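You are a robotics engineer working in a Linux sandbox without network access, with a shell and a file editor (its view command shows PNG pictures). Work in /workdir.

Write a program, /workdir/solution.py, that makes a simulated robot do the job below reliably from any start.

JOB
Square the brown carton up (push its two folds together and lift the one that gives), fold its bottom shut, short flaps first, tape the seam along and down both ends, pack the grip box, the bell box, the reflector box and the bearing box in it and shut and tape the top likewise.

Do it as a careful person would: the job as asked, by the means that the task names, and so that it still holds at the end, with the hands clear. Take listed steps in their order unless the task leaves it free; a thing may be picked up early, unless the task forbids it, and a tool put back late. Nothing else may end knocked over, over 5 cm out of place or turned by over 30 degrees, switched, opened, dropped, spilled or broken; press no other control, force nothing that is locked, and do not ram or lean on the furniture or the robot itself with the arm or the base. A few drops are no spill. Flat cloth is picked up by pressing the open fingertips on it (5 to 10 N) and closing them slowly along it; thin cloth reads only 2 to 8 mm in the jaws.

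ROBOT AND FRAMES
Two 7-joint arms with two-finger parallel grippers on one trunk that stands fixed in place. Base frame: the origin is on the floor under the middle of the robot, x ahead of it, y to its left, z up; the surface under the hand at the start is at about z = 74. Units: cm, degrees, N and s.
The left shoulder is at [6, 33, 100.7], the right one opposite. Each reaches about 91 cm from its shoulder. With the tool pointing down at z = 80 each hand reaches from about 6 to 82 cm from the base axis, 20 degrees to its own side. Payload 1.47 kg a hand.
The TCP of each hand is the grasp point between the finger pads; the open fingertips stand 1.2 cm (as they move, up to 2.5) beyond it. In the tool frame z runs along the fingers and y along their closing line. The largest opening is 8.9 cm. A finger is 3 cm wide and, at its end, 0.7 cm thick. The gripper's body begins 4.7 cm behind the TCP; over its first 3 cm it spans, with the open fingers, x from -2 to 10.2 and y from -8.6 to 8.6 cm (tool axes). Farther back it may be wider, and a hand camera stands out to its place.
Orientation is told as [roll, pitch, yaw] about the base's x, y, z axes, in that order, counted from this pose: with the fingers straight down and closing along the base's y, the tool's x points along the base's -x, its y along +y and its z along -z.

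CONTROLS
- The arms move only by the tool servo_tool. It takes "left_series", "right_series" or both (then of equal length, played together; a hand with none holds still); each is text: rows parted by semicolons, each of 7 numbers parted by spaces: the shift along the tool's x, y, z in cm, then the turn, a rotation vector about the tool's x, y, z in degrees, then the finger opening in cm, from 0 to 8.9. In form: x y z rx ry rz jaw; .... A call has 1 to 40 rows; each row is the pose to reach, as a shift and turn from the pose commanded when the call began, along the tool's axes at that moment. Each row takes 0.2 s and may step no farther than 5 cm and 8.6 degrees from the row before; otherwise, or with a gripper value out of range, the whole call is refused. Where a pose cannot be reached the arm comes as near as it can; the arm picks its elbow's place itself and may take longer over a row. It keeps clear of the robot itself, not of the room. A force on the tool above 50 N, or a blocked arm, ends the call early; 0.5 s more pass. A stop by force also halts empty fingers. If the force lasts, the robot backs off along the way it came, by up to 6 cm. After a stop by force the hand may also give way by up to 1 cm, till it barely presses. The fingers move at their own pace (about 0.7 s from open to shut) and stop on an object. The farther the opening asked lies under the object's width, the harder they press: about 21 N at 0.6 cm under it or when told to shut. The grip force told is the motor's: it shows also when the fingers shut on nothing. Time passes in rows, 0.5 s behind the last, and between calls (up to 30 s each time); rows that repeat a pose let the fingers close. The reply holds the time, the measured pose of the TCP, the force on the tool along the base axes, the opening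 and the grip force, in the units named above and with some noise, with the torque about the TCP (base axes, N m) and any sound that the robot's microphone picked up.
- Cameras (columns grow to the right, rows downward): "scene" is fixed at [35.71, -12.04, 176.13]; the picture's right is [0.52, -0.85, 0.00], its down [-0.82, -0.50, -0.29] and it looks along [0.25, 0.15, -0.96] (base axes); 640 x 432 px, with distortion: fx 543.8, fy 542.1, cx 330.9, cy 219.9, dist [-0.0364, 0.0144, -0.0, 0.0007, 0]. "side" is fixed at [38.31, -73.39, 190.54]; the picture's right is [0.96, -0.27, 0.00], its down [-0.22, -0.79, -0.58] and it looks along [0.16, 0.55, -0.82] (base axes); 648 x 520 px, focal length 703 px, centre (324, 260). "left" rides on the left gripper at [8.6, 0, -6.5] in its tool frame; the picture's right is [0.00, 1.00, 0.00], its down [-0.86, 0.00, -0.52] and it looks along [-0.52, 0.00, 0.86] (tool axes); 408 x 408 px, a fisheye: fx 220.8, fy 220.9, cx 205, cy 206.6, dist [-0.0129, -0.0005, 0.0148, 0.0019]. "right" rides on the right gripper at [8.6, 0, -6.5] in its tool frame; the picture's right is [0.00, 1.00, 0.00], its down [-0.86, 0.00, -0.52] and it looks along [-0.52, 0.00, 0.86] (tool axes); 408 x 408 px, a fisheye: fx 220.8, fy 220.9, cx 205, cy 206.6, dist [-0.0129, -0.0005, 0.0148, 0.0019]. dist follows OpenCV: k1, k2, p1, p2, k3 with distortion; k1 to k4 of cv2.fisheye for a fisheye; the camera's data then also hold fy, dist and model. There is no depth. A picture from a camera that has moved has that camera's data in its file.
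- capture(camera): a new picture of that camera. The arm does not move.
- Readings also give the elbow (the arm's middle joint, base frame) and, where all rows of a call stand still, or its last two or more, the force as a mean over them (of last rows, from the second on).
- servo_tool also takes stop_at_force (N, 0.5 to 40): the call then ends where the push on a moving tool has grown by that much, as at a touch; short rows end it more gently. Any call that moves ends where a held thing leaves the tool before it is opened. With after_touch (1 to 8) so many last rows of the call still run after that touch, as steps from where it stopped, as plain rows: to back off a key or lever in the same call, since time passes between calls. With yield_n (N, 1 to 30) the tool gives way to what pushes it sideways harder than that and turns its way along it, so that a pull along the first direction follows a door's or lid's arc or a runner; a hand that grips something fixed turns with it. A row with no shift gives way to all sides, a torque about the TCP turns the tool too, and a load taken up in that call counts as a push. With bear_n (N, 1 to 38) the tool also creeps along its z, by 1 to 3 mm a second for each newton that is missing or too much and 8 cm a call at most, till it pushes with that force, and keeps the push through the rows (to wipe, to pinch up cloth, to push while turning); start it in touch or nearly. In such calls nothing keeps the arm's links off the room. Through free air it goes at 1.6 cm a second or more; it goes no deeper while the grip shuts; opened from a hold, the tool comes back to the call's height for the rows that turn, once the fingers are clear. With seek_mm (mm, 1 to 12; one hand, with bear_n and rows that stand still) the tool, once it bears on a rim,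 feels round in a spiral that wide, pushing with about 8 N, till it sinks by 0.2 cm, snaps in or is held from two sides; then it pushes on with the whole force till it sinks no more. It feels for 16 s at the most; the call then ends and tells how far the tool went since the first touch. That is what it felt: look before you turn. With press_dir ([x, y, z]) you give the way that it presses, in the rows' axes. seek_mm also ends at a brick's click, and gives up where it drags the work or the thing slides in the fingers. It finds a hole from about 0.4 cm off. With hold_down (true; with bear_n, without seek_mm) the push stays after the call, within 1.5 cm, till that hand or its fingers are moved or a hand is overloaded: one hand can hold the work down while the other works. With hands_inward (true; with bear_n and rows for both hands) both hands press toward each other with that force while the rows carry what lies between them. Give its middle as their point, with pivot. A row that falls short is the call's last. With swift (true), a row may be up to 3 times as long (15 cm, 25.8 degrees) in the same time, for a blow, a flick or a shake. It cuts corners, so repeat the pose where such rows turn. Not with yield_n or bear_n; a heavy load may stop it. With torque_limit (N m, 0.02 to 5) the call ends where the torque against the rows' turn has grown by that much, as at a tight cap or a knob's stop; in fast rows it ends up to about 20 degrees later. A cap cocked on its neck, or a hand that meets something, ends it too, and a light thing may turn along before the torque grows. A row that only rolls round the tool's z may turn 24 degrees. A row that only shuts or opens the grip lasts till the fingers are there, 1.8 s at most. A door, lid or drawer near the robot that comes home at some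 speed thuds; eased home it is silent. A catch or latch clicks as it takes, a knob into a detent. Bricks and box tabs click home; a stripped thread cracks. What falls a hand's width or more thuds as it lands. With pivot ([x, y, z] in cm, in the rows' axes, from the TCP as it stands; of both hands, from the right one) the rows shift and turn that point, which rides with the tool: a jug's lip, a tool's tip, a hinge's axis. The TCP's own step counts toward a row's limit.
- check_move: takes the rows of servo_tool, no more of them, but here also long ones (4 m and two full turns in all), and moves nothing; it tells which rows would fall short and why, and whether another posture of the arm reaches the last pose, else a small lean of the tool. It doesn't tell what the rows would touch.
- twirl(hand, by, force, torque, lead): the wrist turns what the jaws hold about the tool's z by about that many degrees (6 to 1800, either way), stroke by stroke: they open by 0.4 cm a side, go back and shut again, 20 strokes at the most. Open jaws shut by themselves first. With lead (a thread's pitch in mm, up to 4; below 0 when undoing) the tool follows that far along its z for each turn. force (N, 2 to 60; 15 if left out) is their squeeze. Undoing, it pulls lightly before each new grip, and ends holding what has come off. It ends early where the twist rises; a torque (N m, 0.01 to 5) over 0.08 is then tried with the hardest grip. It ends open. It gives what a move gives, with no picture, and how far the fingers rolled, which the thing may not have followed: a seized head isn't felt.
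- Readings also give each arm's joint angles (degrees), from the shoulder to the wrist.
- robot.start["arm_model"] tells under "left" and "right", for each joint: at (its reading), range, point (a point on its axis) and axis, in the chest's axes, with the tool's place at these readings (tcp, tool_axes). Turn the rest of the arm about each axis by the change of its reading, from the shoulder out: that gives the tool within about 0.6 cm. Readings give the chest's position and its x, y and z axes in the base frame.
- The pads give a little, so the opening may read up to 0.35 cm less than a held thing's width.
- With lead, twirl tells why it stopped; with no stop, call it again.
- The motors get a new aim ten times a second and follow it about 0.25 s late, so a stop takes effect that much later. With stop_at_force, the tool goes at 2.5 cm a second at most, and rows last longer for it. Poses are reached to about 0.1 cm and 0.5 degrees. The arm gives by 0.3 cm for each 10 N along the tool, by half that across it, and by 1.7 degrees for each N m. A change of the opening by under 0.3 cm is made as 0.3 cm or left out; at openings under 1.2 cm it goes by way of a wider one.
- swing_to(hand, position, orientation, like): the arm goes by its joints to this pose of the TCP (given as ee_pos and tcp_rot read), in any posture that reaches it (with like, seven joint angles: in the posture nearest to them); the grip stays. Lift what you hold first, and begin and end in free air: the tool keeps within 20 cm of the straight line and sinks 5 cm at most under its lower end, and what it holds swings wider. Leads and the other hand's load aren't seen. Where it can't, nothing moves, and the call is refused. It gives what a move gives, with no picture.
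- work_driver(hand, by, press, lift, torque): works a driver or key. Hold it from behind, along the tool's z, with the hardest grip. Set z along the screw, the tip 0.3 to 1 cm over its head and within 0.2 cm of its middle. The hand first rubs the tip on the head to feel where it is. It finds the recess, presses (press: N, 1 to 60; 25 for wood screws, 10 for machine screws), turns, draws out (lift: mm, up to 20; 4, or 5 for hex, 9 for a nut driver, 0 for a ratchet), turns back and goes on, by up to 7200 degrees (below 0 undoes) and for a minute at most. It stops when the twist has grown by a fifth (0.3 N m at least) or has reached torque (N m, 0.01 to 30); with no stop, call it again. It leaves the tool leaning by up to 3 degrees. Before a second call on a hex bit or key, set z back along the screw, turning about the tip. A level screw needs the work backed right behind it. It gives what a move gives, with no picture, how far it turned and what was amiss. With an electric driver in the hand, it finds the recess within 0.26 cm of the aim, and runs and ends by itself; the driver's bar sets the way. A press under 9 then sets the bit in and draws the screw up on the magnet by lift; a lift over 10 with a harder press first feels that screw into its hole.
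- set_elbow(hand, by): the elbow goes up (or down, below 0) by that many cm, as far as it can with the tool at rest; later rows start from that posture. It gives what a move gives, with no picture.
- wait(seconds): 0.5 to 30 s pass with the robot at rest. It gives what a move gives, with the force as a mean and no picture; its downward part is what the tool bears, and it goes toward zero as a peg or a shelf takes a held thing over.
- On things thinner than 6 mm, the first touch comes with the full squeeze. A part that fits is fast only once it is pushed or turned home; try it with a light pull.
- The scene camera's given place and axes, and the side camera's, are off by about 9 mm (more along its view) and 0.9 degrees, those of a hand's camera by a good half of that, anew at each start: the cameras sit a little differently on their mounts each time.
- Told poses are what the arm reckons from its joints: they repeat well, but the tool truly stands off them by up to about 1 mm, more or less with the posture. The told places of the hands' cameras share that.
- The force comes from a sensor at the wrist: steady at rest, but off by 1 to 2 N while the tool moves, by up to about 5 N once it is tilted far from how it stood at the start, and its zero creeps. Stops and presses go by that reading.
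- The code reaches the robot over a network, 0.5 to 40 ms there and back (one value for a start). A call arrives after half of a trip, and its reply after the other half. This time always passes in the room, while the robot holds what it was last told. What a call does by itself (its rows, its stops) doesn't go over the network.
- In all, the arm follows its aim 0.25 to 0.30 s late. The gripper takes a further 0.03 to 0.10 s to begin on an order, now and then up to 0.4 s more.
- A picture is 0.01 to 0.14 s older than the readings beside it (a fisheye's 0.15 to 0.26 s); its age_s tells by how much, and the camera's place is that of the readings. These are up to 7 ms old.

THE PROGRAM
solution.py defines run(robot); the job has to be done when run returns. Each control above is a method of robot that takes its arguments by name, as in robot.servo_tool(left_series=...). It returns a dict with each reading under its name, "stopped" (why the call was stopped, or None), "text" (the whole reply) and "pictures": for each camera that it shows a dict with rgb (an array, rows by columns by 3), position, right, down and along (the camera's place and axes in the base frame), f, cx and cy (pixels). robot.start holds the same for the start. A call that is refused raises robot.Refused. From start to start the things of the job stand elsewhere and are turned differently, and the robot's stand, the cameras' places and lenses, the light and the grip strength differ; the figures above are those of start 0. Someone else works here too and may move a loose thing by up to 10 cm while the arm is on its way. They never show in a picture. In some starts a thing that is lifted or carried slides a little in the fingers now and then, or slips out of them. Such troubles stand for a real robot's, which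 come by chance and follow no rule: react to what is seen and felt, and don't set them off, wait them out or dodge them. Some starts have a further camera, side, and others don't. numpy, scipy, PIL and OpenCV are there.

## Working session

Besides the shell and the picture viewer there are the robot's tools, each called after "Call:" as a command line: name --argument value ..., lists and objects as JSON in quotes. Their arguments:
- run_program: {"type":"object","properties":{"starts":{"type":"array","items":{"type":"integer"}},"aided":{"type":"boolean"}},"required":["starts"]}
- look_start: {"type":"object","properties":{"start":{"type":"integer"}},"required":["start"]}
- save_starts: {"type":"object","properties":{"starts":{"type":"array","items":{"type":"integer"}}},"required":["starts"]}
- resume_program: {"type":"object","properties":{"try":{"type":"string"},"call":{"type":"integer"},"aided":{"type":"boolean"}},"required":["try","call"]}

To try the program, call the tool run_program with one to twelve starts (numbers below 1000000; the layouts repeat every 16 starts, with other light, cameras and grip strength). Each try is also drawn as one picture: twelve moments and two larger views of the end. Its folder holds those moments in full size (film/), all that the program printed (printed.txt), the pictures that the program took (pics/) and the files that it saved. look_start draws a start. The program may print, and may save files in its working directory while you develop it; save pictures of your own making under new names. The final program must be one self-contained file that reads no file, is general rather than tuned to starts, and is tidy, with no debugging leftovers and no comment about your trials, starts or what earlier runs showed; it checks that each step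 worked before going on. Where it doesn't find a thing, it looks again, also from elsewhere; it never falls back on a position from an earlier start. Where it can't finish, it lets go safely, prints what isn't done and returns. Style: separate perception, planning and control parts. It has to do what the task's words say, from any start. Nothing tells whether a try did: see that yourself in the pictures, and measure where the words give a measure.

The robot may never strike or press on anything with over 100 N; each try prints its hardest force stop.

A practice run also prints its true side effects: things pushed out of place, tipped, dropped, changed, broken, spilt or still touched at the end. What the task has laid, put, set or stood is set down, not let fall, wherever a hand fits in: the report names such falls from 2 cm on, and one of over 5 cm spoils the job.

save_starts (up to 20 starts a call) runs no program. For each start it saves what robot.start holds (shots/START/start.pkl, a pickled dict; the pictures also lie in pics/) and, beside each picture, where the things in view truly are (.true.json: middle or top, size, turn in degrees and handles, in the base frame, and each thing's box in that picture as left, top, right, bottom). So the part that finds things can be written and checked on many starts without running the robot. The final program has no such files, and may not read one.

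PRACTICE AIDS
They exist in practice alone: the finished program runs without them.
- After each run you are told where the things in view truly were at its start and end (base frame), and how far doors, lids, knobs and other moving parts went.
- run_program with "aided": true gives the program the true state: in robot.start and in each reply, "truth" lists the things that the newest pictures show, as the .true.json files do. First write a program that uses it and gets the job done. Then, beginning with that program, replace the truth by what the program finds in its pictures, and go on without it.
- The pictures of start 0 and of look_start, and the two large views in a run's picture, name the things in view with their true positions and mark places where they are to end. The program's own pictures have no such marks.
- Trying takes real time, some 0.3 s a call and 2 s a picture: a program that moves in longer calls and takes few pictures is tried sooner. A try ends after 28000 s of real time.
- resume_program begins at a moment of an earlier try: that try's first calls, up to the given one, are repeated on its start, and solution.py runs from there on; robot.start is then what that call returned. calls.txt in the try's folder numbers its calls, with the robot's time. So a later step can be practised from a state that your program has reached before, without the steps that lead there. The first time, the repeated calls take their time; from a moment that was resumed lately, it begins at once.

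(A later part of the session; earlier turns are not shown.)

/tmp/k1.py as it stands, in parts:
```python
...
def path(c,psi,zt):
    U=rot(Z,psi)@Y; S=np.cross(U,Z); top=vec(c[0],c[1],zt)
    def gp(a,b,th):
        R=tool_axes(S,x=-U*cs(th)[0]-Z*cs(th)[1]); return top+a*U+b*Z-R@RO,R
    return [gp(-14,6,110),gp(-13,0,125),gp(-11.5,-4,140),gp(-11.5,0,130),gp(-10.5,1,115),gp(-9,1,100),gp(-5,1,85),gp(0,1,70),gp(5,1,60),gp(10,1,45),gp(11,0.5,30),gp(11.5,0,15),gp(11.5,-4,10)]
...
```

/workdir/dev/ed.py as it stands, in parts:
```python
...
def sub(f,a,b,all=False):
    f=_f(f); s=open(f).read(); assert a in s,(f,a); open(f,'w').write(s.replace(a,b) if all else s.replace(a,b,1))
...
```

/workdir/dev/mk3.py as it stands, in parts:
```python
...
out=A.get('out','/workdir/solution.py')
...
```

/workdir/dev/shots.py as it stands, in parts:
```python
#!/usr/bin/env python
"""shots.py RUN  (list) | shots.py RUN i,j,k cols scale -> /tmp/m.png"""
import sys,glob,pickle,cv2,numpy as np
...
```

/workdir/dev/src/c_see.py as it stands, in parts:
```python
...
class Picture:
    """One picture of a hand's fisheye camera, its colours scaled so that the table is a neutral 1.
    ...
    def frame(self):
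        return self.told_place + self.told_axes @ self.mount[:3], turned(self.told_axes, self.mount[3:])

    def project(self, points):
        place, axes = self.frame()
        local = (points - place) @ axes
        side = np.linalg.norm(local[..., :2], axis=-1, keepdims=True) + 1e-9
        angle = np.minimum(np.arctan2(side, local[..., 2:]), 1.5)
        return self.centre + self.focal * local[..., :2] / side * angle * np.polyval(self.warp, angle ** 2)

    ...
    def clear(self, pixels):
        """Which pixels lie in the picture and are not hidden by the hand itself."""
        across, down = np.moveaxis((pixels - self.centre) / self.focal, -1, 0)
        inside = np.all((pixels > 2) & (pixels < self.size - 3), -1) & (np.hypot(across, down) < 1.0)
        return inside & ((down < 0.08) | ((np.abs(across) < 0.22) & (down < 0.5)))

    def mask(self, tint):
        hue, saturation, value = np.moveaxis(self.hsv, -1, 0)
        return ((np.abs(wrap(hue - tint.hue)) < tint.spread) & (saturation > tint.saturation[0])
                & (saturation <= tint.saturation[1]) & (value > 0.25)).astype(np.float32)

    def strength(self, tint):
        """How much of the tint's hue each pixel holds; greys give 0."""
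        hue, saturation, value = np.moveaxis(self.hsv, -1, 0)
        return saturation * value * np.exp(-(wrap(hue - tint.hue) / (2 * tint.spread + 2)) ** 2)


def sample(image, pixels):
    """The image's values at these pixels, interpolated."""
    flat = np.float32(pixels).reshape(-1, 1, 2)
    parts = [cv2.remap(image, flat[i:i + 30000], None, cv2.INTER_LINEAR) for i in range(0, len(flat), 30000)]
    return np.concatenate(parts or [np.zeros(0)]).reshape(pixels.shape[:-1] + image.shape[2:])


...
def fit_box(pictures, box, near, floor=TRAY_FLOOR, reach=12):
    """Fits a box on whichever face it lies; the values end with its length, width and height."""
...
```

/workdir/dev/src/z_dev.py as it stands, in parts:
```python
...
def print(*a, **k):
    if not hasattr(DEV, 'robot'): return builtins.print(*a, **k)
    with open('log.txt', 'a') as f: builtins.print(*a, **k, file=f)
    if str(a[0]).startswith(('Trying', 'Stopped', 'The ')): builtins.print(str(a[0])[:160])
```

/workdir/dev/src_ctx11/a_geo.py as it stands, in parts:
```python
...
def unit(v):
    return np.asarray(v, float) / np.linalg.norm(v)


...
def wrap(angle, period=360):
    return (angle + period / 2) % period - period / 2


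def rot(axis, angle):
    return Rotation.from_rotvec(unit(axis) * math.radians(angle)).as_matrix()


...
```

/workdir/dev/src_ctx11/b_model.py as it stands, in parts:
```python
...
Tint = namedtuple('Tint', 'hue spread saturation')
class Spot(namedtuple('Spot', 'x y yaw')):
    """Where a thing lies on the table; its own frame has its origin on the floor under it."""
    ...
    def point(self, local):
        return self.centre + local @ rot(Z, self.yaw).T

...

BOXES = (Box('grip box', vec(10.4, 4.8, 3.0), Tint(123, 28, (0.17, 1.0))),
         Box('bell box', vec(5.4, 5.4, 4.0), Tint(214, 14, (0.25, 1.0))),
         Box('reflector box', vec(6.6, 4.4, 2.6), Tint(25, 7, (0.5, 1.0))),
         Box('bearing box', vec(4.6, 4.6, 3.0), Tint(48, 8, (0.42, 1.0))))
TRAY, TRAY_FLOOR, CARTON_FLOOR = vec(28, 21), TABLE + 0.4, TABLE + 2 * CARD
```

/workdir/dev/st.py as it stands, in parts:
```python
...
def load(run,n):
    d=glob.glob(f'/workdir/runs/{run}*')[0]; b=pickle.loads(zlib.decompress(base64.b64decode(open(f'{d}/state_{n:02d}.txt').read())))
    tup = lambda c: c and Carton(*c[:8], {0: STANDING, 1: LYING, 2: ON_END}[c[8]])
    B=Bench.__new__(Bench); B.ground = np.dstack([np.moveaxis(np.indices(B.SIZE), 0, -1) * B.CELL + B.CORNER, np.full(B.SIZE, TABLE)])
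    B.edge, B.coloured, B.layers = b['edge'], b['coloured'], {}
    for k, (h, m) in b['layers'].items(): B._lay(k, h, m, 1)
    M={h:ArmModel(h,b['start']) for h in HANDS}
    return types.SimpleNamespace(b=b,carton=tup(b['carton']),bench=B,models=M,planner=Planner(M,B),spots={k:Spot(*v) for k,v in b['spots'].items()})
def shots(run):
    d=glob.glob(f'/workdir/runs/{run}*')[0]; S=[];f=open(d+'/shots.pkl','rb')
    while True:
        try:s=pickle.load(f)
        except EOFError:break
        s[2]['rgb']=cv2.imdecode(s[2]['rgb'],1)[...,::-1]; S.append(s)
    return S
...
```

```bash
cd /workdir; cat > /tmp/t3.py <<'E'
exec(open('/workdir/dev/st.py').read())
import os,sys
cases=[]
for d in sorted(glob.glob('/workdir/runs/0[345][048]_start*')):
    run=os.path.basename(d)
    if run[:3] not in('038','044','050') or not os.path.exists(d+'/shots.pkl'): continue
    S=shots(run); casts={}
    for i,s in enumerate(S):
        if s[1] not in casts:
            P=Picture(s[2],s[3]); casts[s[1]]=P.cast
            raw=np.asarray(s[2]['rgb'],float)[20:220,60:350].reshape(-1,3); m=np.median(raw,0)
            if s[1]=='left': print(run,np.round(P.cast/P.cast[1],2),np.round(P.cast[1]),np.round(m/m[1],2),end=' | ')
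            else: print(np.round(P.cast/P.cast[1],2),np.round(P.cast[1]),np.round(m/m[1],2))
        if s[1]!='left' or i<8: continue
        T={t['name']:t for t in s[5]}; eye=np.array(s[2]['position']); al=np.array(s[2]['along'])
        for b in BOXES:
            t=T.get(b.name)
            if not t or t['centre'][2]>77.5: continue
            c=np.array(t['centre']); w=unit(c-eye); ins=T.get('brown carton inside'); ci=np.array(ins.get('top') or ins.get('centre'))
            inside=np.linalg.norm((c-ci)[:2])<10 and ci[2]<76
            if inside and np.linalg.norm((eye-ci)[:2])<4 and al[2]<-0.95 and s[4][2]>8: cases.append((run,i,b.name,'in',c,t['yaw'],s,casts['left']))
            if not inside and w@al>0.93 and np.linalg.norm(c-eye)<50 and ci[2]<76: cases.append((run,i,b.name,'tray',c,t['yaw'],s,casts['left']))
pickle.dump(cases,open('/tmp/cases.pkl','wb'))
import collections
print(collections.Counter((c[2],c[3]) for c in cases))
E
python /tmp/t3.py
```

```text
038_start20 [0.98 1.   1.07] 134.0 [0.98 1.   1.03] | [1.01 1.   0.97] 124.0 [1.05 1.   0.87]
038_start21 [0.94 1.   1.01] 149.0 [0.94 1.   0.93] | [0.98 1.   0.97] 151.0 [1.01 1.   0.88]
038_start22 [1.02 1.   0.95] 118.0 [1.02 1.   0.92] | [1.03 1.   0.93] 121.0 [1.05 1.   0.83]
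038_start23 [1.02 1.   0.97] 126.0 [1.02 1.   0.93] | [1.04 1.   0.92] 125.0 [1.08 1.   0.84]
038_start24 [1.   1.   0.96] 139.0 [1.01 1.   0.84] | [1.02 1.   0.92] 117.0 [1.05 1.   0.82]
038_start25 [0.99 1.   0.95] 115.0 [0.98 1.   0.88] | [1.02 1.   0.95] 121.0 [1.06 1.   0.86]
038_start26 [1.01 1.   0.93] 115.0 [1.01 1.   0.88] | [1.04 1.   0.94] 136.0 [1.06 1.   0.84]
038_start28 [0.99 1.   0.91] 110.0 [0.99 1.   0.87] | [1.02 1.   0.91] 125.0 [1.04 1.   0.8 ]
044_start27 [1.04 1.   0.95] 100.0 [1.04 1.   0.85] | [0.98 1.   0.96] 138.0 [1.01 1.   0.88]
044_start29 [1.02 1.   0.92] 135.0 [1.02 1.   0.84] | [1.   1.   0.92] 148.0 [1.02 1.   0.84]
044_start30 [0.98 1.   0.99] 139.0 [0.97 1.   0.94] | [1.   1.   0.96] 127.0 [1.04 1.   0.86]
044_start31 [0.97 1.   0.98] 105.0 [0.96 1.   0.93] | [1.01 1.   0.94] 120.0 [1.05 1.   0.83]
044_start32 [1.05 1.   0.87] 113.0 [1.04 1.   0.81] | [1.03 1.   0.9 ] 120.0 [1.08 1.   0.8 ]
044_start33 [1.07 1.   0.89] 126.0 [1.05 1.   0.84] | [1.07 1.   0.88] 126.0 [1.09 1.   0.79]
044_start34 [0.97 1.   0.98] 133.0 [0.97 1.   0.88] | [1.04 1.   0.94] 126.0 [1.08 1.   0.89]
044_start37 [1.05 1.   0.95] 153.0 [1.06 1.   0.88] | [1.   1.   0.91] 152.0 [1.02 1.   0.83]
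044_start39 [1.01 1.   0.92] 110.0 [1.  1.  0.9] | [1.02 1.   0.92] 129.0 [1.05 1.   0.82]
044_start44 [1.   1.   0.94] 143.0 [0.99 1.   0.88] | [1.   1.   0.91] 155.0 [1.04 1.   0.83]
050_start49 [0.94 1.   1.06] 132.0 [0.94 1.   1.02] | [0.99 1.   1.  ] 131.0 [1.01 1.   0.9 ]
050_start50 [1.02 1.   0.95] 136.0 [1.01 1.   0.86] | [1.04 1.   0.89] 121.0 [1.08 1.   0.84]
050_start51 [0.99 1.   0.95] 124.0 [0.99 1.   0.89] | [1.02 1.   0.94] 133.0 [1.04 1.   0.83]
050_start52 [1.08 1.   0.9 ] 106.0 [1.08 1.   0.87] | [1.08 1.   0.88] 139.0 [1.09 1.   0.77]
050_start53 [1.01 1.   1.01] 133.0 [1.01 1.   0.92] | [1.01 1.   0.95] 148.0 [1.03 1.   0.87]
050_start54 [0.99 1.   0.97] 102.0 [0.98 1.   0.93] | [0.98 1.   0.95] 111.0 [1.   1.   0.84]
050_start55 [1.03 1.   0.94] 140.0 [1.02 1.   0.93] | [1.   1.   0.96] 136.0 [1.03 1.   0.86]
050_start56 [1.05 1.   0.92] 138.0 [1.05 1.   0.82] | [1.01 1.   0.94] 117.0 [1.04 1.   0.85]
050_start57 [0.93 1.   1.05] 127.0 [0.92 1.   0.99] | [0.95 1.   1.04] 79.0 [0.98 1.   0.93]
050_start58 [0.99 1.   0.98] 161.0 [0.98 1.   0.94] | [0.96 1.   0.96] 137.0 [0.99 1.   0.86]
050_start60 [1.09 1.   0.87] 118.0 [1.07 1.   0.81] | [1.   1.   0.91] 149.0 [1.03 1.   0.79]
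050_start62 [1.03 1.   0.93] 127.0 [1.01 1.   0.88] | [1.04 1.   0.91] 122.0 [1.07 1.   0.81]
Counter({('bearing box', 'tray'): 145, ('grip box', 'in'): 141, ('reflector box', 'tray'): 99, ('bell box', 'in'): 89, ('bell box', 'tray'): 85, ('reflector box', 'in'): 67, ('grip box', 'tray'): 48, ('bearing box', 'in'): 22})
```

```bash
cd /workdir; cat > /tmp/t4.py <<'E'
exec(open('/workdir/dev/st.py').read())
import collections
cases=pickle.load(open('/tmp/cases.pkl','rb'))
B={b.name:b for b in BOXES}; D=collections.defaultdict(list)
for run,i,name,where,c,yaw,s,cast in cases:
    P=Picture(s[2],s[3],cast); b=B[name]; h=b.size/2; R=rot(Z,yaw+90); eye=P.frame()[0]
    def hs(pts):
        px=P.project(c+np.array(pts)@R.T); ok=P.clear(px)
        if ok.sum()<len(pts): return None
        return np.median(sample(P.hsv,px),0)
    top=hs([(sx*(h[0]-0.45),k*h[1],h[2]) for sx in(1,-1) for k in(-.6,0,.6)])
    if top is not None: D[name,where,'top'].append(top)
    for ax in (0,1):
        for sg in (1,-1):
            n=R[:,ax]*sg; f=c+n*h[ax]
            if unit(eye-f)@n>0.22:
                p=[np.eye(3)[ax]*sg*h[ax]+np.eye(3)[1-ax]*k*h[1-ax]+Z*m*h[2] for k in(-.5,0,.5) for m in(-.3,.3)]
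                v=hs(p)
                if v is not None: D[name,where,'side'].append(v)
    if name=='grip box' and where=='in':
        ins={t['name']:t for t in s[5]}['brown carton inside']; ci=np.array(ins.get('top') or ins.get('centre'))
        sp=Spot(*ci[:2],wrap(ins['yaw'],180)+180)
        for lab,pts in (('floor',[(6,-4,74.8),(8,-4,74.8),(7,-5,74.8)]),('wall',[(10,-3,79),(10,0,80),(10,3,81)]),('lwall',[(5,7,80),(0,7,81),(-5,7,81)]),('lwall',[(5,-7,80),(7,-7,81),(-5,-7,81)])):
            D['carton',where,lab].append(np.median(sample(P.hsv,P.project(sp.point(np.array(pts,float)))),0))
for k in sorted(D):
    v=np.array(D[k]); print(k,len(v),*[np.round(np.percentile(v[:,j],[1,10,50,90,99]),2 if j else 0) for j in range(3)])
E
python /tmp/t4.py
```

```text
('bearing box', 'in', 'top') 22 [45. 47. 50. 57. 62.] [0.42 0.45 0.53 0.58 0.61] [1.61 1.68 1.82 1.9  1.91]
('bearing box', 'tray', 'side') 69 [ 30.  39.  43.  45. 108.] [0.32 0.5  0.71 0.77 0.83] [0.43 0.51 0.75 1.03 1.12]
('bearing box', 'tray', 'top') 128 [45. 45. 48. 58. 66.] [0.4  0.43 0.58 0.63 0.65] [1.65 1.79 2.03 2.26 2.32]
('bell box', 'in', 'top') 89 [214. 214. 214. 215. 216.] [0.42 0.44 0.45 0.47 0.47] [1.15 1.2  1.29 1.42 1.49]
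('bell box', 'tray', 'side') 21 [ 31. 207. 212. 216. 224.] [0.37 0.39 0.52 0.69 0.72] [0.23 0.27 0.38 0.72 0.87]
('bell box', 'tray', 'top') 84 [122. 213. 214. 214. 215.] [0.46 0.47 0.48 0.52 0.54] [0.95 1.34 1.48 1.64 1.78]
('carton', 'in', 'floor') 141 [30. 30. 31. 31. 32.] [0.37 0.38 0.39 0.4  0.41] [0.71 0.77 0.87 0.94 0.99]
('carton', 'in', 'lwall') 282 [28. 29. 30. 31. 32.] [0.43 0.45 0.47 0.5  0.53] [0.52 0.57 0.7  0.85 0.9 ]
('carton', 'in', 'wall') 141 [28. 29. 30. 31. 32.] [0.45 0.46 0.47 0.49 0.5 ] [0.6  0.68 0.74 0.82 0.87]
('grip box', 'in', 'side') 62 [ 63.  74.  92. 106. 110.] [0.34 0.37 0.42 0.47 0.5 ] [0.32 0.37 0.44 0.57 0.64]
('grip box', 'in', 'top') 141 [113. 118. 121. 123. 124.] [0.26 0.27 0.27 0.28 0.29] [0.78 0.85 0.93 1.09 1.17]
('grip box', 'tray', 'top') 48 [120. 121. 122. 124. 124.] [0.28 0.29 0.3  0.31 0.33] [1.09 1.11 1.25 1.37 1.43]
('reflector box', 'in', 'top') 67 [23. 23. 24. 25. 27.] [0.59 0.61 0.65 0.67 0.68] [1.14 1.21 1.34 1.68 1.78]
('reflector box', 'tray', 'side') 38 [23. 23. 25. 37. 39.] [0.08 0.1  0.67 0.8  0.88] [0.41 0.52 0.93 1.13 1.45]
('reflector box', 'tray', 'top') 82 [ 24.  25.  26.  36. 128.] [0.12 0.38 0.64 0.67 0.7 ] [0.41 0.79 1.95 2.2  2.29]
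```

```bash
cd /workdir; cat > /tmp/t5.py <<'E'
exec(open('/workdir/dev/st.py').read())
import collections,sys
cases=pickle.load(open('/tmp/cases.pkl','rb'))
B={b.name:b for b in BOXES}; D=collections.defaultdict(list)
exec(sys.argv[1])
only=sys.argv[2].split(',') if len(sys.argv)>2 else None
for run,i,name,where,c,yaw,s,cast in cases:
    if only and name.split()[0] not in only: continue
    P=Picture(s[2],s[3],cast); b=B[name]
    if where=='tray' and (s[4][2]<8 or np.linalg.norm(c-P.frame()[0])<22): continue
    near=Spot(c[0]+1.5,c[1]-1,yaw+98)
    f=fit_box([P],b,near,CARTON_FLOOR if where=='in' else TRAY_FLOOR,9)
    D[name,where].append((f.share,np.hypot(*(f.values[:2]-c[:2])),abs(wrap(f.values[2]-yaw-90,90)),np.allclose(f.values[3:],b.size),run,i))
for k in sorted(D):
    v=np.array([x[:4] for x in D[k]],float); print(k,len(v),'share',np.round(np.percentile(v[:,0],[0,5,25,50]),2),'err',np.round(np.percentile(v[:,1],[50,95,100]),2),'yaw',np.round(np.percentile(v[:,2],[50,95,100]),1),'wrong att',int((1-v[:,3]).sum()),[(x[4][:3]+x[4][9:],x[5],round(x[0],2)) for x in sorted(D[k])[:4]])
E
(python /tmp/t5.py "pass" > /tmp/o1.txt &
python /tmp/t5.py "
def strength(self,tint):
    hue, saturation, value = np.moveaxis(self.hsv, -1, 0)
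    return saturation * value * np.exp(-(wrap(hue - tint.hue) / (tint.spread + 7)) ** 2)
Picture.strength=strength
for n,t in (('grip box',Tint(104,38,(0.17,1))),('reflector box',Tint(26,9,(0.54,1))),('bearing box',Tint(53,15,(0.33,1)))): B[n]=B[n]._replace(tint=t)
" > /tmp/o2.txt; wait); cat /tmp/o1.txt; echo; cat /tmp/o2.txt
```

```text
('bearing box', 'in') 22 share [0.94 0.98 1.   1.  ] err [0.17 0.29 0.34] yaw [0.2 0.6 1. ] wrong att 0 [('05058', 123, 0.94), ('03820', 88, 0.98), ('05054', 119, 1.0), ('03825', 104, 1.0)]
('bearing box', 'tray') 81 share [0.32 0.42 0.62 0.87] err [0.17 3.09 3.22] yaw [0.5 1.8 8.8] wrong att 11 [('04429', 93, 0.32), ('04437', 107, 0.37), ('05052', 133, 0.38), ('05058', 117, 0.4)]
('bell box', 'in') 89 share [0.76 0.87 0.94 0.98] err [0.16 0.29 0.33] yaw [0.3 0.8 1.1] wrong att 0 [('05051', 113, 0.76), ('05051', 103, 0.8), ('05051', 109, 0.8), ('05051', 119, 0.81)]
('bell box', 'tray') 55 share [0.43 0.77 0.87 0.97] err [0.22 0.36 0.8 ] yaw [0.4 1.2 1.8] wrong att 1 [('04427', 70, 0.43), ('04427', 66, 0.45), ('05055', 95, 0.75), ('04429', 75, 0.78)]
('grip box', 'in') 141 share [0.62 0.64 0.69 0.7 ] err [0.36 0.63 0.68] yaw [0.5 2.4 3.8] wrong att 5 [('05056', 119, 0.62), ('03820', 88, 0.62), ('05060', 119, 0.64), ('05052', 110, 0.64)]
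('grip box', 'tray') 24 share [0.82 0.85 0.88 0.91] err [0.13 0.22 0.3 ] yaw [0.2 0.5 0.6] wrong att 0 [('05051', 88, 0.82), ('05049', 84, 0.85), ('05053', 84, 0.87), ('03820', 57, 0.87)]
('reflector box', 'in') 67 share [0.6  0.79 0.88 0.93] err [0.17 0.36 1.37] yaw [0.3 1.  1.5] wrong att 1 [('05058', 112, 0.6), ('04437', 102, 0.78), ('05050', 117, 0.79), ('05055', 121, 0.79)]
('reflector box', 'tray') 61 share [0.14 0.42 0.68 0.76] err [0.19 3.07 5.71] yaw [ 0.5  3.3 29.6] wrong att 12 [('05055', 110, 0.14), ('05055', 104, 0.18), ('05055', 100, 0.18), ('05062', 102, 0.42)]

('bearing box', 'in') 22 share [1. 1. 1. 1.] err [0.17 0.3  0.34] yaw [0.2 0.7 0.9] wrong att 0 [('05054', 119, 1.0), ('03820', 88, 1.0), ('03824', 88, 1.0), ('03825', 104, 1.0)]
('bearing box', 'tray') 81 share [0.4  0.51 0.9  0.93] err [0.15 0.39 3.23] yaw [0.6 1.6 1.9] wrong att 2 [('03824', 82, 0.4), ('03824', 72, 0.4), ('03824', 66, 0.47), ('03824', 78, 0.49)]
('bell box', 'in') 89 share [0.76 0.87 0.94 0.98] err [0.16 0.29 0.33] yaw [0.3 0.8 1.2] wrong att 0 [('05051', 113, 0.76), ('05051', 103, 0.8), ('05051', 109, 0.8), ('05051', 119, 0.81)]
('bell box', 'tray') 55 share [0.43 0.77 0.87 0.97] err [0.21 0.37 0.79] yaw [0.4 1.2 1.7] wrong att 1 [('04427', 70, 0.43), ('04427', 66, 0.45), ('05055', 95, 0.75), ('04429', 75, 0.78)]
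('grip box', 'in') 141 share [0.77 0.91 0.97 0.99] err [0.19 0.37 0.47] yaw [0.3 0.7 1.7] wrong att 0 [('05052', 141, 0.77), ('05060', 119, 0.84), ('05052', 104, 0.86), ('05052', 125, 0.88)]
('grip box', 'tray') 24 share [0.81 0.85 0.88 0.91] err [0.12 0.22 0.3 ] yaw [0.2 0.5 0.7] wrong att 0 [('05051', 88, 0.81), ('05049', 84, 0.85), ('05053', 84, 0.87), ('03820', 57, 0.87)]
('reflector box', 'in') 67 share [0.62 0.71 0.83 0.9 ] err [0.17 0.36 1.37] yaw [0.3 1.1 2.4] wrong att 1 [('05058', 112, 0.62), ('05055', 117, 0.66), ('03824', 78, 0.67), ('05053', 105, 0.71)]
('reflector box', 'tray') 61 share [0.14 0.18 0.65 0.72] err [0.2  3.11 5.71] yaw [ 0.6  5.  31.1] wrong att 13 [('05055', 111, 0.14), ('05055', 110, 0.14), ('05055', 104, 0.15), ('05055', 100, 0.18)]
```

```bash
cd /workdir; cat > /tmp/e.py <<'E'
exec(open('/workdir/dev/ed.py').read())
sub('c_see.py','/ (2 * tint.spread + 2)) ** 2)','/ (tint.spread + 7)) ** 2)')
sub('b_model.py','Tint(123, 28, (0.17, 1.0))','Tint(104, 38, (0.17, 1.0))')
sub('b_model.py','Tint(48, 8, (0.42, 1.0))','Tint(53, 15, (0.33, 1.0))')
E
python /tmp/e.py; python dev/mk3.py; cat > /tmp/t6.py <<'E'
exec(open('/workdir/dev/st.py').read())
import sys
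cases=pickle.load(open('/tmp/cases.pkl','rb'))
B={b.name:b for b in BOXES}; R=[]
for run,i,name,where,c,yaw,s,cast in cases:
    if name.split()[0]!=sys.argv[1] or where!=sys.argv[2]: continue
    P=Picture(s[2],s[3],cast); b=B[name]
    if where=='tray' and (s[4][2]<8 or np.linalg.norm(c-P.frame()[0])<22): continue
    fl=CARTON_FLOOR if where=='in' else TRAY_FLOOR
    f=fit_box([P],b,Spot(c[0]+1.5,c[1]-1,yaw+98),fl,9)
    u,v=np.clip(P.project(c),40,367).astype(int)
    im=cv2.resize(np.ascontiguousarray(s[2]['rgb'][v-40:v+40,u-40:u+40,::-1]),None,fx=2.5,fy=2.5); m=cv2.resize(P.mask(b.tint)[v-40:v+40,u-40:u+40]*255,None,fx=2.5,fy=2.5)
    cv2.putText(im,f'{run[:3]+run[9:]}:{i} {f.share:.2f} {np.allclose(f.values[3:],b.size)}',(2,12),0,0.42,(0,255,255))
    R.append((f.share,np.vstack([im,np.dstack([m]*3).astype(np.uint8)])))
R.sort(key=lambda r:r[0]); ims=[r[1] for r in R[:16]]
cv2.imwrite('/tmp/m.png',np.vstack([np.hstack(ims[:8]),np.hstack(ims[8:])]))
E
python /tmp/t6.py reflector tray
```

```text
ok 2388 lines
```

View /tmp/m.png

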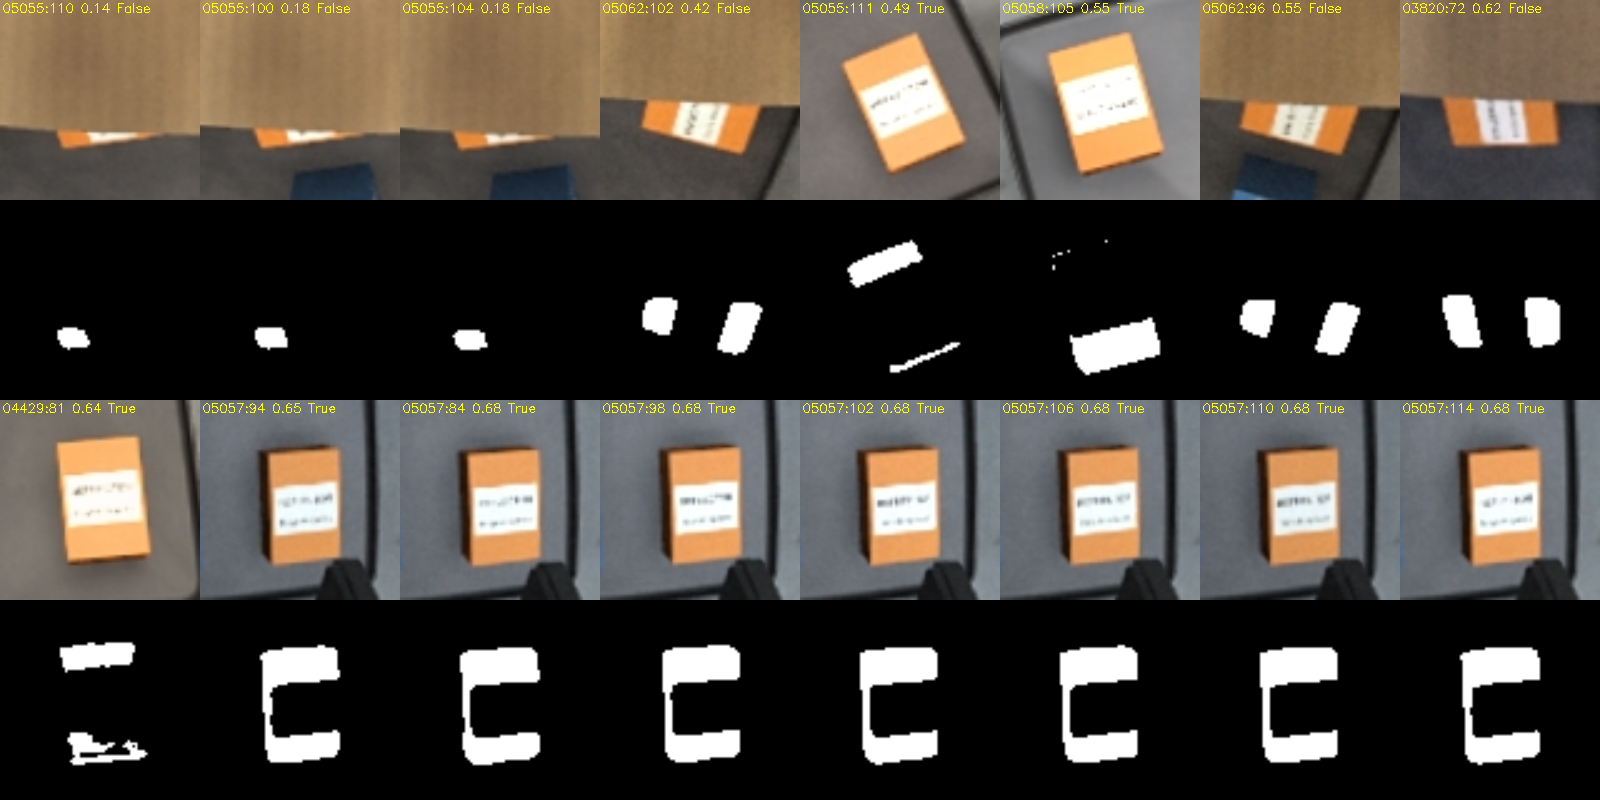

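```bash
cd /workdir; cat > /tmp/e.py <<'E'
exec(open('/workdir/dev/ed.py').read())
sub('c_see.py','''        hue, saturation, value = np.moveaxis(self.hsv, -1, 0)
        return ((np.abs(wrap(hue - tint.hue)) < tint.spread) & (saturation > tint.saturation[0])
                & (saturation <= tint.saturation[1]) & (value > 0.25)).astype(np.float32)
''','''        """Which pixels have the tint; very bright ones may be paler, as the camera washes them out."""
        hue, saturation, value = np.moveaxis(self.hsv, -1, 0)
        return ((np.abs(wrap(hue - tint.hue)) < tint.spread) & (value > 0.25) & (saturation <= tint.saturation[1])
                & (saturation * np.maximum(value / 1.6, 1) > tint.saturation[0])).astype(np.float32)
''')
sub('b_model.py','Tint(25, 7, (0.5, 1.0))','Tint(26, 10, (0.5, 1.0))')
E
python /tmp/e.py; python dev/mk3.py; python /tmp/t5.py pass reflector & python /tmp/t5.py pass bearing; wait; python /tmp/t6.py reflector in
```

```text
ok 2389 lines
('bearing box', 'in') 22 share [1. 1. 1. 1.] err [0.17 0.3  0.34] yaw [0.2 0.7 0.9] wrong att 0 [('05054', 119, 1.0), ('03820', 88, 1.0), ('03824', 88, 1.0), ('03825', 104, 1.0)]
('bearing box', 'tray') 81 share [0.4  0.51 0.91 0.94] err [0.14 0.39 3.22] yaw [0.6 1.6 1.9] wrong att 2 [('03824', 82, 0.4), ('03824', 72, 0.4), ('03824', 78, 0.44), ('03824', 66, 0.47)]
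('reflector box', 'in') 67 share [0.6  0.79 0.84 0.9 ] err [0.17 0.34 0.44] yaw [0.3 0.8 1.2] wrong att 0 [('05058', 112, 0.6), ('04437', 102, 0.75), ('05052', 125, 0.78), ('05050', 117, 0.79)]
('reflector box', 'tray') 61 share [0.14 0.62 0.71 0.79] err [0.19 3.11 5.71] yaw [0.6 5.3 7.2] wrong att 11 [('05055', 110, 0.14), ('05055', 104, 0.18), ('05055', 100, 0.18), ('03820', 72, 0.62)]
```

View /tmp/m.png

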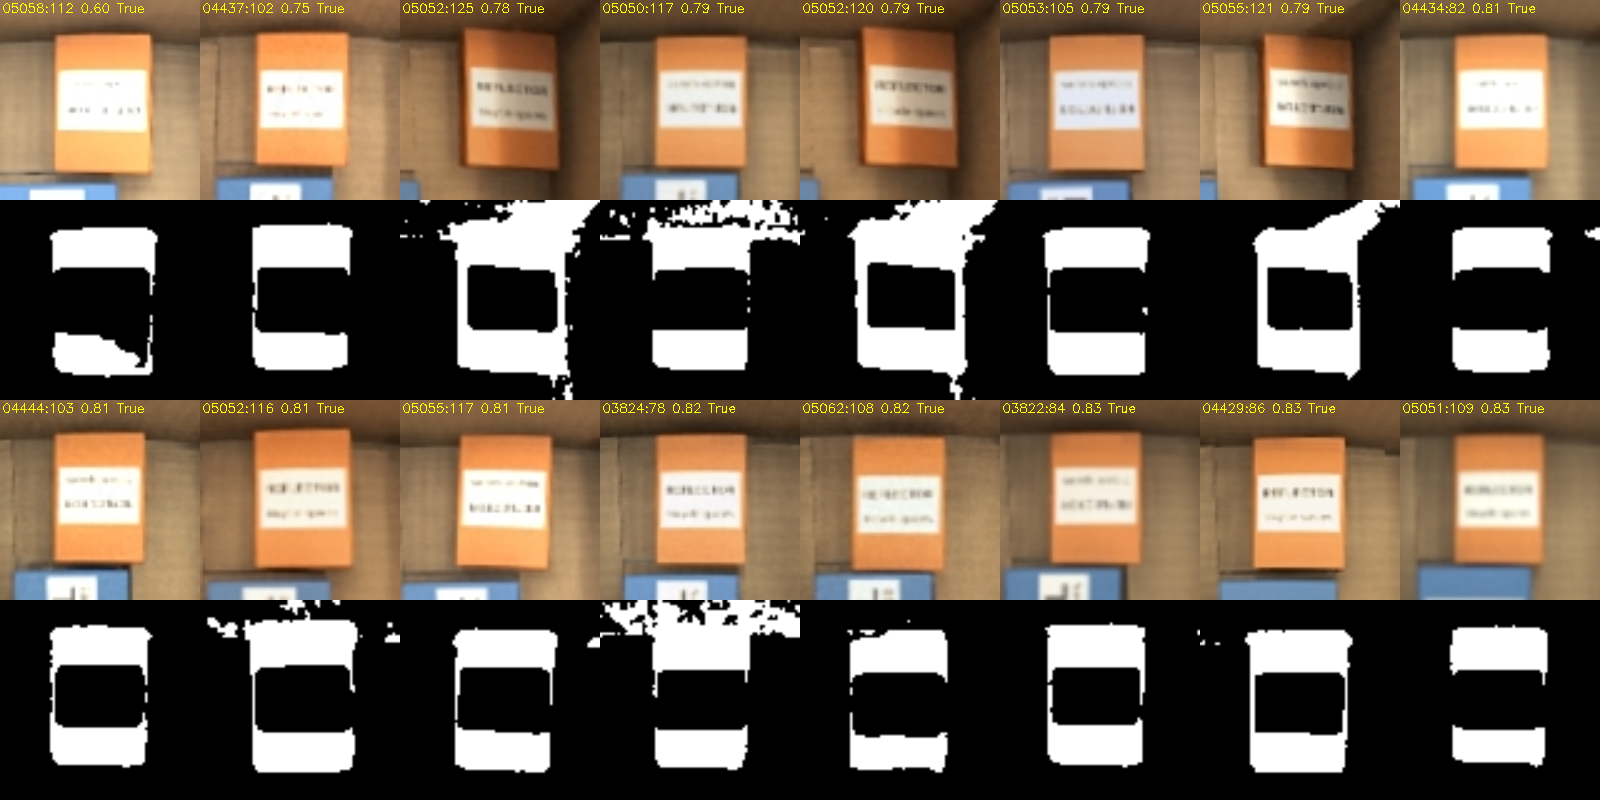

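```bash
cd /workdir; cat dev/src/h_gun.py; cat dev/src/f_rig.py
```

```text
# ======================================================================================
# Control: the tape gun
# ======================================================================================

class TapeGun:
    """Takes the tape gun with the right hand, rolls it along a track and lays it down where it was."""

    STICKS_AT = 4.4

    def __init__(self, arms, eyes, plan):
        self.arms, self.eyes, self.plan = arms, eyes, plan
        self.slip, self.way_back = np.zeros(4), []
        self.zeros, self.pitch, self.shift = {}, FIRST_PITCH, np.zeros(3)
        self.ends_taped = set()

    @property
    def is_held(self):
        return self.arms.aim['right'].jaw == 0 and -0.6 < self.arms.width('right') - HANDLE_WIDTH < 1.5

    def gauge(self, leeway=0.0):
        """Measures how the gun lies between the pads; a slide of less than leeway is passed over."""
        if self.is_held:
            with contextlib.suppress(Failed):
                slip = slip_fit(self.eyes.picture('right'), self.arms.pose('right'), GRASP) * [1, 0, 1, 1]
                print('  slip', np.round(slip, 2), DEV.gun(self.arms))  #DEV
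                if np.abs((slip - self.slip) * [1, 1, 0.5, 0.15]).max() >= leeway:
                    self.slip = slip

    def check_hold(self, leeway=0.0):
        self.gauge(leeway)
        if not self.is_held:
            raise Failed('the tape gun has slipped out of the hand')
        if abs(self.slip[0]) > 1.6 or abs(self.slip[3]) > 10:
            raise Failed('the tape gun slides between the fingers')

    def move(self, poses, stride=2.0, twist=5.0, **options):
        """Moves the hand so that the gun comes where it would with no slip at these poses."""
        return self.arms.move(stride, twist, right=[slipped(pose, self.slip) for pose in poses], **options)

    def take(self):
        self.arms.move(**self.plan['near'])
        self.arms.feel_in(self.plan['down'])
        self.arms.grip(right=0.0)
        if not self.is_held:
            raise Failed('the handle is not between the fingers')
        self.way_back = self.plan['away']['right']
        self.move(self.plan['tip']['right'] + self.way_back, rest=2)
        self.check_hold()

    def back_off(self):
        """Takes the roller off the carton, first the way that it is pushed and then up."""
        if self.is_held and self.zeros:
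            load = level(self._load())
            off = shifted(self.arms.aim['right'], 2.5 * load / max(np.linalg.norm(load), 4))
            self.arms.move(1.5, right=[off, shifted(off, (12 + self.slip[0]) * Z)])

    def put_back(self):
        for pose in self.way_back:
            if self.is_held:
                self.move([pose], 3.0, 7.0, rest=2)
                self.gauge()
        if self.is_held and self.way_back:
            self.lay_down()
        if self.arms.aim['right'].jaw == 0:
            self.arms.grip(right=5.0)
        self.arms.move(1.5, right=shifted(self.arms.aim['right'], -12 * self.arms.aim['right'].R[:, 2]))

    def lay_down(self):
        """Sets the roller on the table and tips the gun down; if it is met too early, this begins higher up."""
        poses = self.plan['tip']['right'][::-1]
        for rise in (0, 2, 5, 9):
            rises = np.linspace(rise, rise / 6, len(poses))
            if not self.move([shifted(pose, up * Z) for pose, up in zip(poses, rises)], 1.0, rest=2, touch=14):
                break
        print('  laid', rise, self.arms.load('right'))  #DEV

    def weigh(self, poses, pitches):
        """Reads the force in free air at each pitch, since the sensor's zero changes with it."""
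        self.way_back = poses[:1] + self.way_back
        for pose, pitch in zip(poses, pitches):
            self.move([pose], rest=4)
            self.zeros[pitch] = self.arms.force('right')

    def _load(self):
        pitches = sorted(self.zeros)
        return self.arms.force('right') - [np.interp(self.pitch, pitches, part)
                                           for part in zip(*map(self.zeros.get, pitches))]

    def glide(self, spot, stations, stride=0.3):
        """Moves through the stations with the push that each asks for, without feeling for it."""
        self.pitch = stations[-1].pitch
        self.move([spot.pose(roller_pose(centre + self.shift - roller_give(pitch) @ normal * push, pitch))
                   for centre, normal, pitch, push in stations], stride, 3.0, rest=3)

    def bear_on(self, spot, station):
        """Goes to a station and bears on the carton there; where the roller is held back by an edge, it climbs."""
        normal = station.normal
        for _ in range(8):
            self.glide(spot, [station], 0.7)
            load = self._load() @ rot(Z, spot.yaw)
            felt, drag = max(load @ normal, np.linalg.norm(load[::2]) - 1.2), load @ np.cross(normal, Y)
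            print('    roll', np.round(station.centre[::2], 1), round(station.pitch), 'F', np.round(load, 1), 'n %.1f' % felt, 'shift', np.round(self.shift[::2], 2), 'w', self.arms.width('right'), self.arms.sounds.count('rip'), 'L', np.round(self.arms.load('left'), 1), DEV.roller(self, spot))  #DEV
            if np.abs(self.shift).max() > 2 or np.linalg.norm(load) > 16 or not self.is_held:
                raise Failed('the roller does not meet the carton where it should')
            if drag > 3.5 and normal[2] > 0.5:
                self.shift += 0.2 * Z
                continue
            lack = np.clip(station.push - felt, -3, 3)
            self.shift -= normal * 0.7 * lack * (normal @ roller_give(station.pitch) @ normal)
            if felt > self.STICKS_AT:
                return
        raise Failed('the roller does not press on the carton')

    def roll(self, spot, stations):
        """Rolls through the stations, going on from each only when the roller presses hard enough there.

        An end of the carton counts as taped when tape is heard to come off the roll there.
        """
        self.shift += 0.3 * level(stations[0].normal)
        for station in stations:
            heard = self.arms.sounds.count('rip')
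            self.check_hold(0.45)
            self.bear_on(spot, station)
            if abs(station.normal[0]) == 1 and self.arms.sounds.count('rip') > heard:
                self.ends_taped.add(station.normal[0])
        self.shift *= Z


# ======================================================================================
# Control: moving the arms
# ======================================================================================

GIVE = 0.08


def is_harmless(why):
    """Whether a move may go on after it has ended early for this reason."""
    short = re.search(r'short by ([\d.]+) cm and ([\d.]+) degrees', why)
    return 'left the tool' in why or bool(short and float(short[1]) < 1.2 and float(short[2]) < 7)


class Arms:
    """Moves the two hands through poses given in the base frame and keeps their latest readings."""

    def __init__(self, robot):
        self.robot, self.state = robot, robot.start
        self.models = {hand: ArmModel(hand, robot.start) for hand in HANDS}
        self.aim = {hand: self.pose(hand) for hand in HANDS}
        self.zero = {hand: self.force(hand) for hand in HANDS}
        self.sounds = []

    def pose(self, hand):
        R = Rotation.from_euler('xyz', self.state[hand + '_tcp_rot'], degrees=True).as_matrix() @ TOOL_DOWN
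        return Pose(vec(*self.state[hand + '_ee_pos']), R, min(8.8, max(0.0, self.width(hand))))

    def width(self, hand):
        return self.state[hand + '_gripper_width']

    def force(self, hand):
        return vec(*self.state[hand + '_wrist_force'])

    def tare(self, *hands):
        self.zero.update({hand: self.force(hand) for hand in hands})

    def load(self, hand):
        """The force on a hand since it was last tared."""
        return self.force(hand) - self.zero[hand]

    def lag(self, hand):
        """How far the load holds a hand back from its aim."""
        return self.aim[hand].p - self.pose(hand).p

    def _take(self, reply):
        self.state = reply
        for line in reply['text'].splitlines():
            if line.startswith('heard:'):
                self.sounds += [word.strip() for word in line[len('heard:'):].split(',')]

    def _call(self, rows, touch):
        """One servo_tool call; a hand without rows is told to keep its aim, and so its push."""
        count = max(map(len, rows.values()))
        series = {}
        for hand, start in self.aim.items():
            numbers = [(*(start.R.T @ (row.p - start.p)), *turn_between(start.R, row.R), row.jaw)
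                       for row in rows.get(hand, [start] * count)]
            series[hand + '_series'] = '; '.join(' '.join(f'{v:.4f}' for v in row) for row in numbers)
        self._take(self.robot.servo_tool(**series, **({'stop_at_force': touch} if touch else {})))
        short = [line for line in self.state['text'].splitlines() if 'out of reach' in line]
        why = self.state['stopped'] or (short[0] if short else None)
        self.aim.update({hand: path[-1] for hand, path in rows.items()})
        if why:
            print('    stop:', why[:200], *([[self.state[h + '_joint angles'] for h in HANDS], self.state['text'][:900]] if short or 'limit' in why else []))  #DEV
            self.aim = {hand: self.pose(hand)._replace(jaw=aim.jaw) for hand, aim in self.aim.items()}
        return why

    def move(self, stride=3.0, twist=7.0, rest=0, touch=None, **poses):
        """Moves each named hand in straight lines through its poses, then rests for some rows.

        With touch, it stops where the push has grown by so many newtons and returns True.
        """
        poses = {hand: [path] if isinstance(path, Pose) else list(path) for hand, path in poses.items()}
        poses = {hand: [self.models[hand].within_reach(pose, -0.6) for pose in path] for hand, path in poses.items()}
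        rows = {hand: path + path[-1:] * rest for hand, path in between(self.aim, poses, stride, twist).items()}
        while any(rows.values()):
            part = {hand: path[:40] for hand, path in rows.items()}
            why = self._call(part, touch)
            if why and 'as much as was asked' in why:
                return True
            if why and not is_harmless(why):
                raise Failed(why)
            done = max(1, int(re.search(r'row (\d+)', why)[1])) if why else 40
            rows = {hand: path[done:] for hand, path in rows.items()}
            if why:
                rows = between(self.aim, {hand: path or part[hand][-1:] for hand, path in rows.items()}, stride, twist)
        return False

    def feel_in(self, stage, touch=6.0):
        """Goes through a stage in which nothing ought to be met."""
        if self.move(stride=1.0, rest=1, touch=touch, **stage):
            raise Failed('a hand met something on its way in')

    def press(self, force, ways, limit, give=GIVE):
        """Moves each hand along its way until it pushes with that force; gives the shift of each."""
        gone = dict.fromkeys(ways, 0.0)
        for _ in range(12):
            lack = {hand: force + self.load(hand) @ way for hand, way in ways.items()}
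            print('    press', force, np.round(list(lack.values()), 1), np.round(list(gone.values()), 2))  #DEV
            if max(map(abs, lack.values())) < 0.8 + 0.08 * force:
                return {hand: gone[hand] * way for hand, way in ways.items()}
            step = {hand: np.clip(lack[hand] * give, -0.6, 0.6) for hand in ways}
            gone = {hand: gone[hand] + step[hand] for hand in ways}
            if max(map(abs, gone.values())) > limit:
                break
            self.move(0.3, rest=3, **{hand: shifted(self.aim[hand], step[hand] * way) for hand, way in ways.items()})
        raise Failed('the hands do not feel what they should press on')

    def grip(self, **jaws):
        self.move(rest=4, **{hand: self.aim[hand]._replace(jaw=jaw) for hand, jaw in jaws.items()})

    def wait(self, seconds):
        """Lets time pass; both hands keep their push."""
        self.move(rest=round(seconds / 0.2), **self.aim)

    def park(self, hands=HANDS):
        goals = {hand: parked(hand, self.aim[hand]) for hand in hands}
        if any(span(self.aim[hand], goal, 2, 8) > 1 for hand, goal in goals.items()):
            self.move(4.5, 8, **goals)

    def turn_for(self, hand, path):
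        """Turns a parked hand to the path's first orientation, in a posture that lasts through the path."""
        first = parked(hand, path[0])
        joints, _ = self.models[hand].posture(path, self.state[hand + '_joint angles'])
        if self.models[hand].debug[-1] > 2: print('    POSTURE', hand, self.models[hand].debug)  #DEV
        angles = Rotation.from_matrix(first.R @ TOOL_DOWN.T).as_euler('xyz', degrees=True)
        for _ in range(2):
            try:
                self._take(self.robot.swing_to(hand=hand, position=first.p.round(3).tolist(),
                                               orientation=angles.round(3).tolist(), like=joints.round(1).tolist()))
            except self.robot.Refused as refusal:
                print('    SWING REFUSED', refusal)  #DEV
                self.move(4.5, 8, **{hand: first})
            else:
                reached = self.pose(hand) if self.state['stopped'] else first
                self.aim[hand] = reached._replace(jaw=self.aim[hand].jaw)
                return

    def enter(self, paths, busy=()):
        """Brings the hands to the start of their paths by way of the parking places; busy hands stay."""
        self.park([hand for hand in HANDS if hand not in busy])
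        for hand, path in paths.items():
            self.turn_for(hand, path)
        self.move(4.5, 8, rest=2, **{hand: path[0] for hand, path in paths.items()})

    def withdraw(self, hands=HANDS):
        """Draws empty hands back along their fingers and up, wherever they were left."""
        low = [hand for hand in hands if self.aim[hand].p[2] < TABLE + 27]
        for shift in (lambda aim: -2.5 * aim.R[:, 2], lambda aim: Z * max(0, TABLE + 28 - aim.p[2])):
            for hand in low:
                with contextlib.suppress(Failed):
                    self.move(1.5, touch=15, **{hand: shifted(self.aim[hand], shift(self.aim[hand]))})
        for hand in hands:
            with contextlib.suppress(Failed):
                self.park([hand])
```

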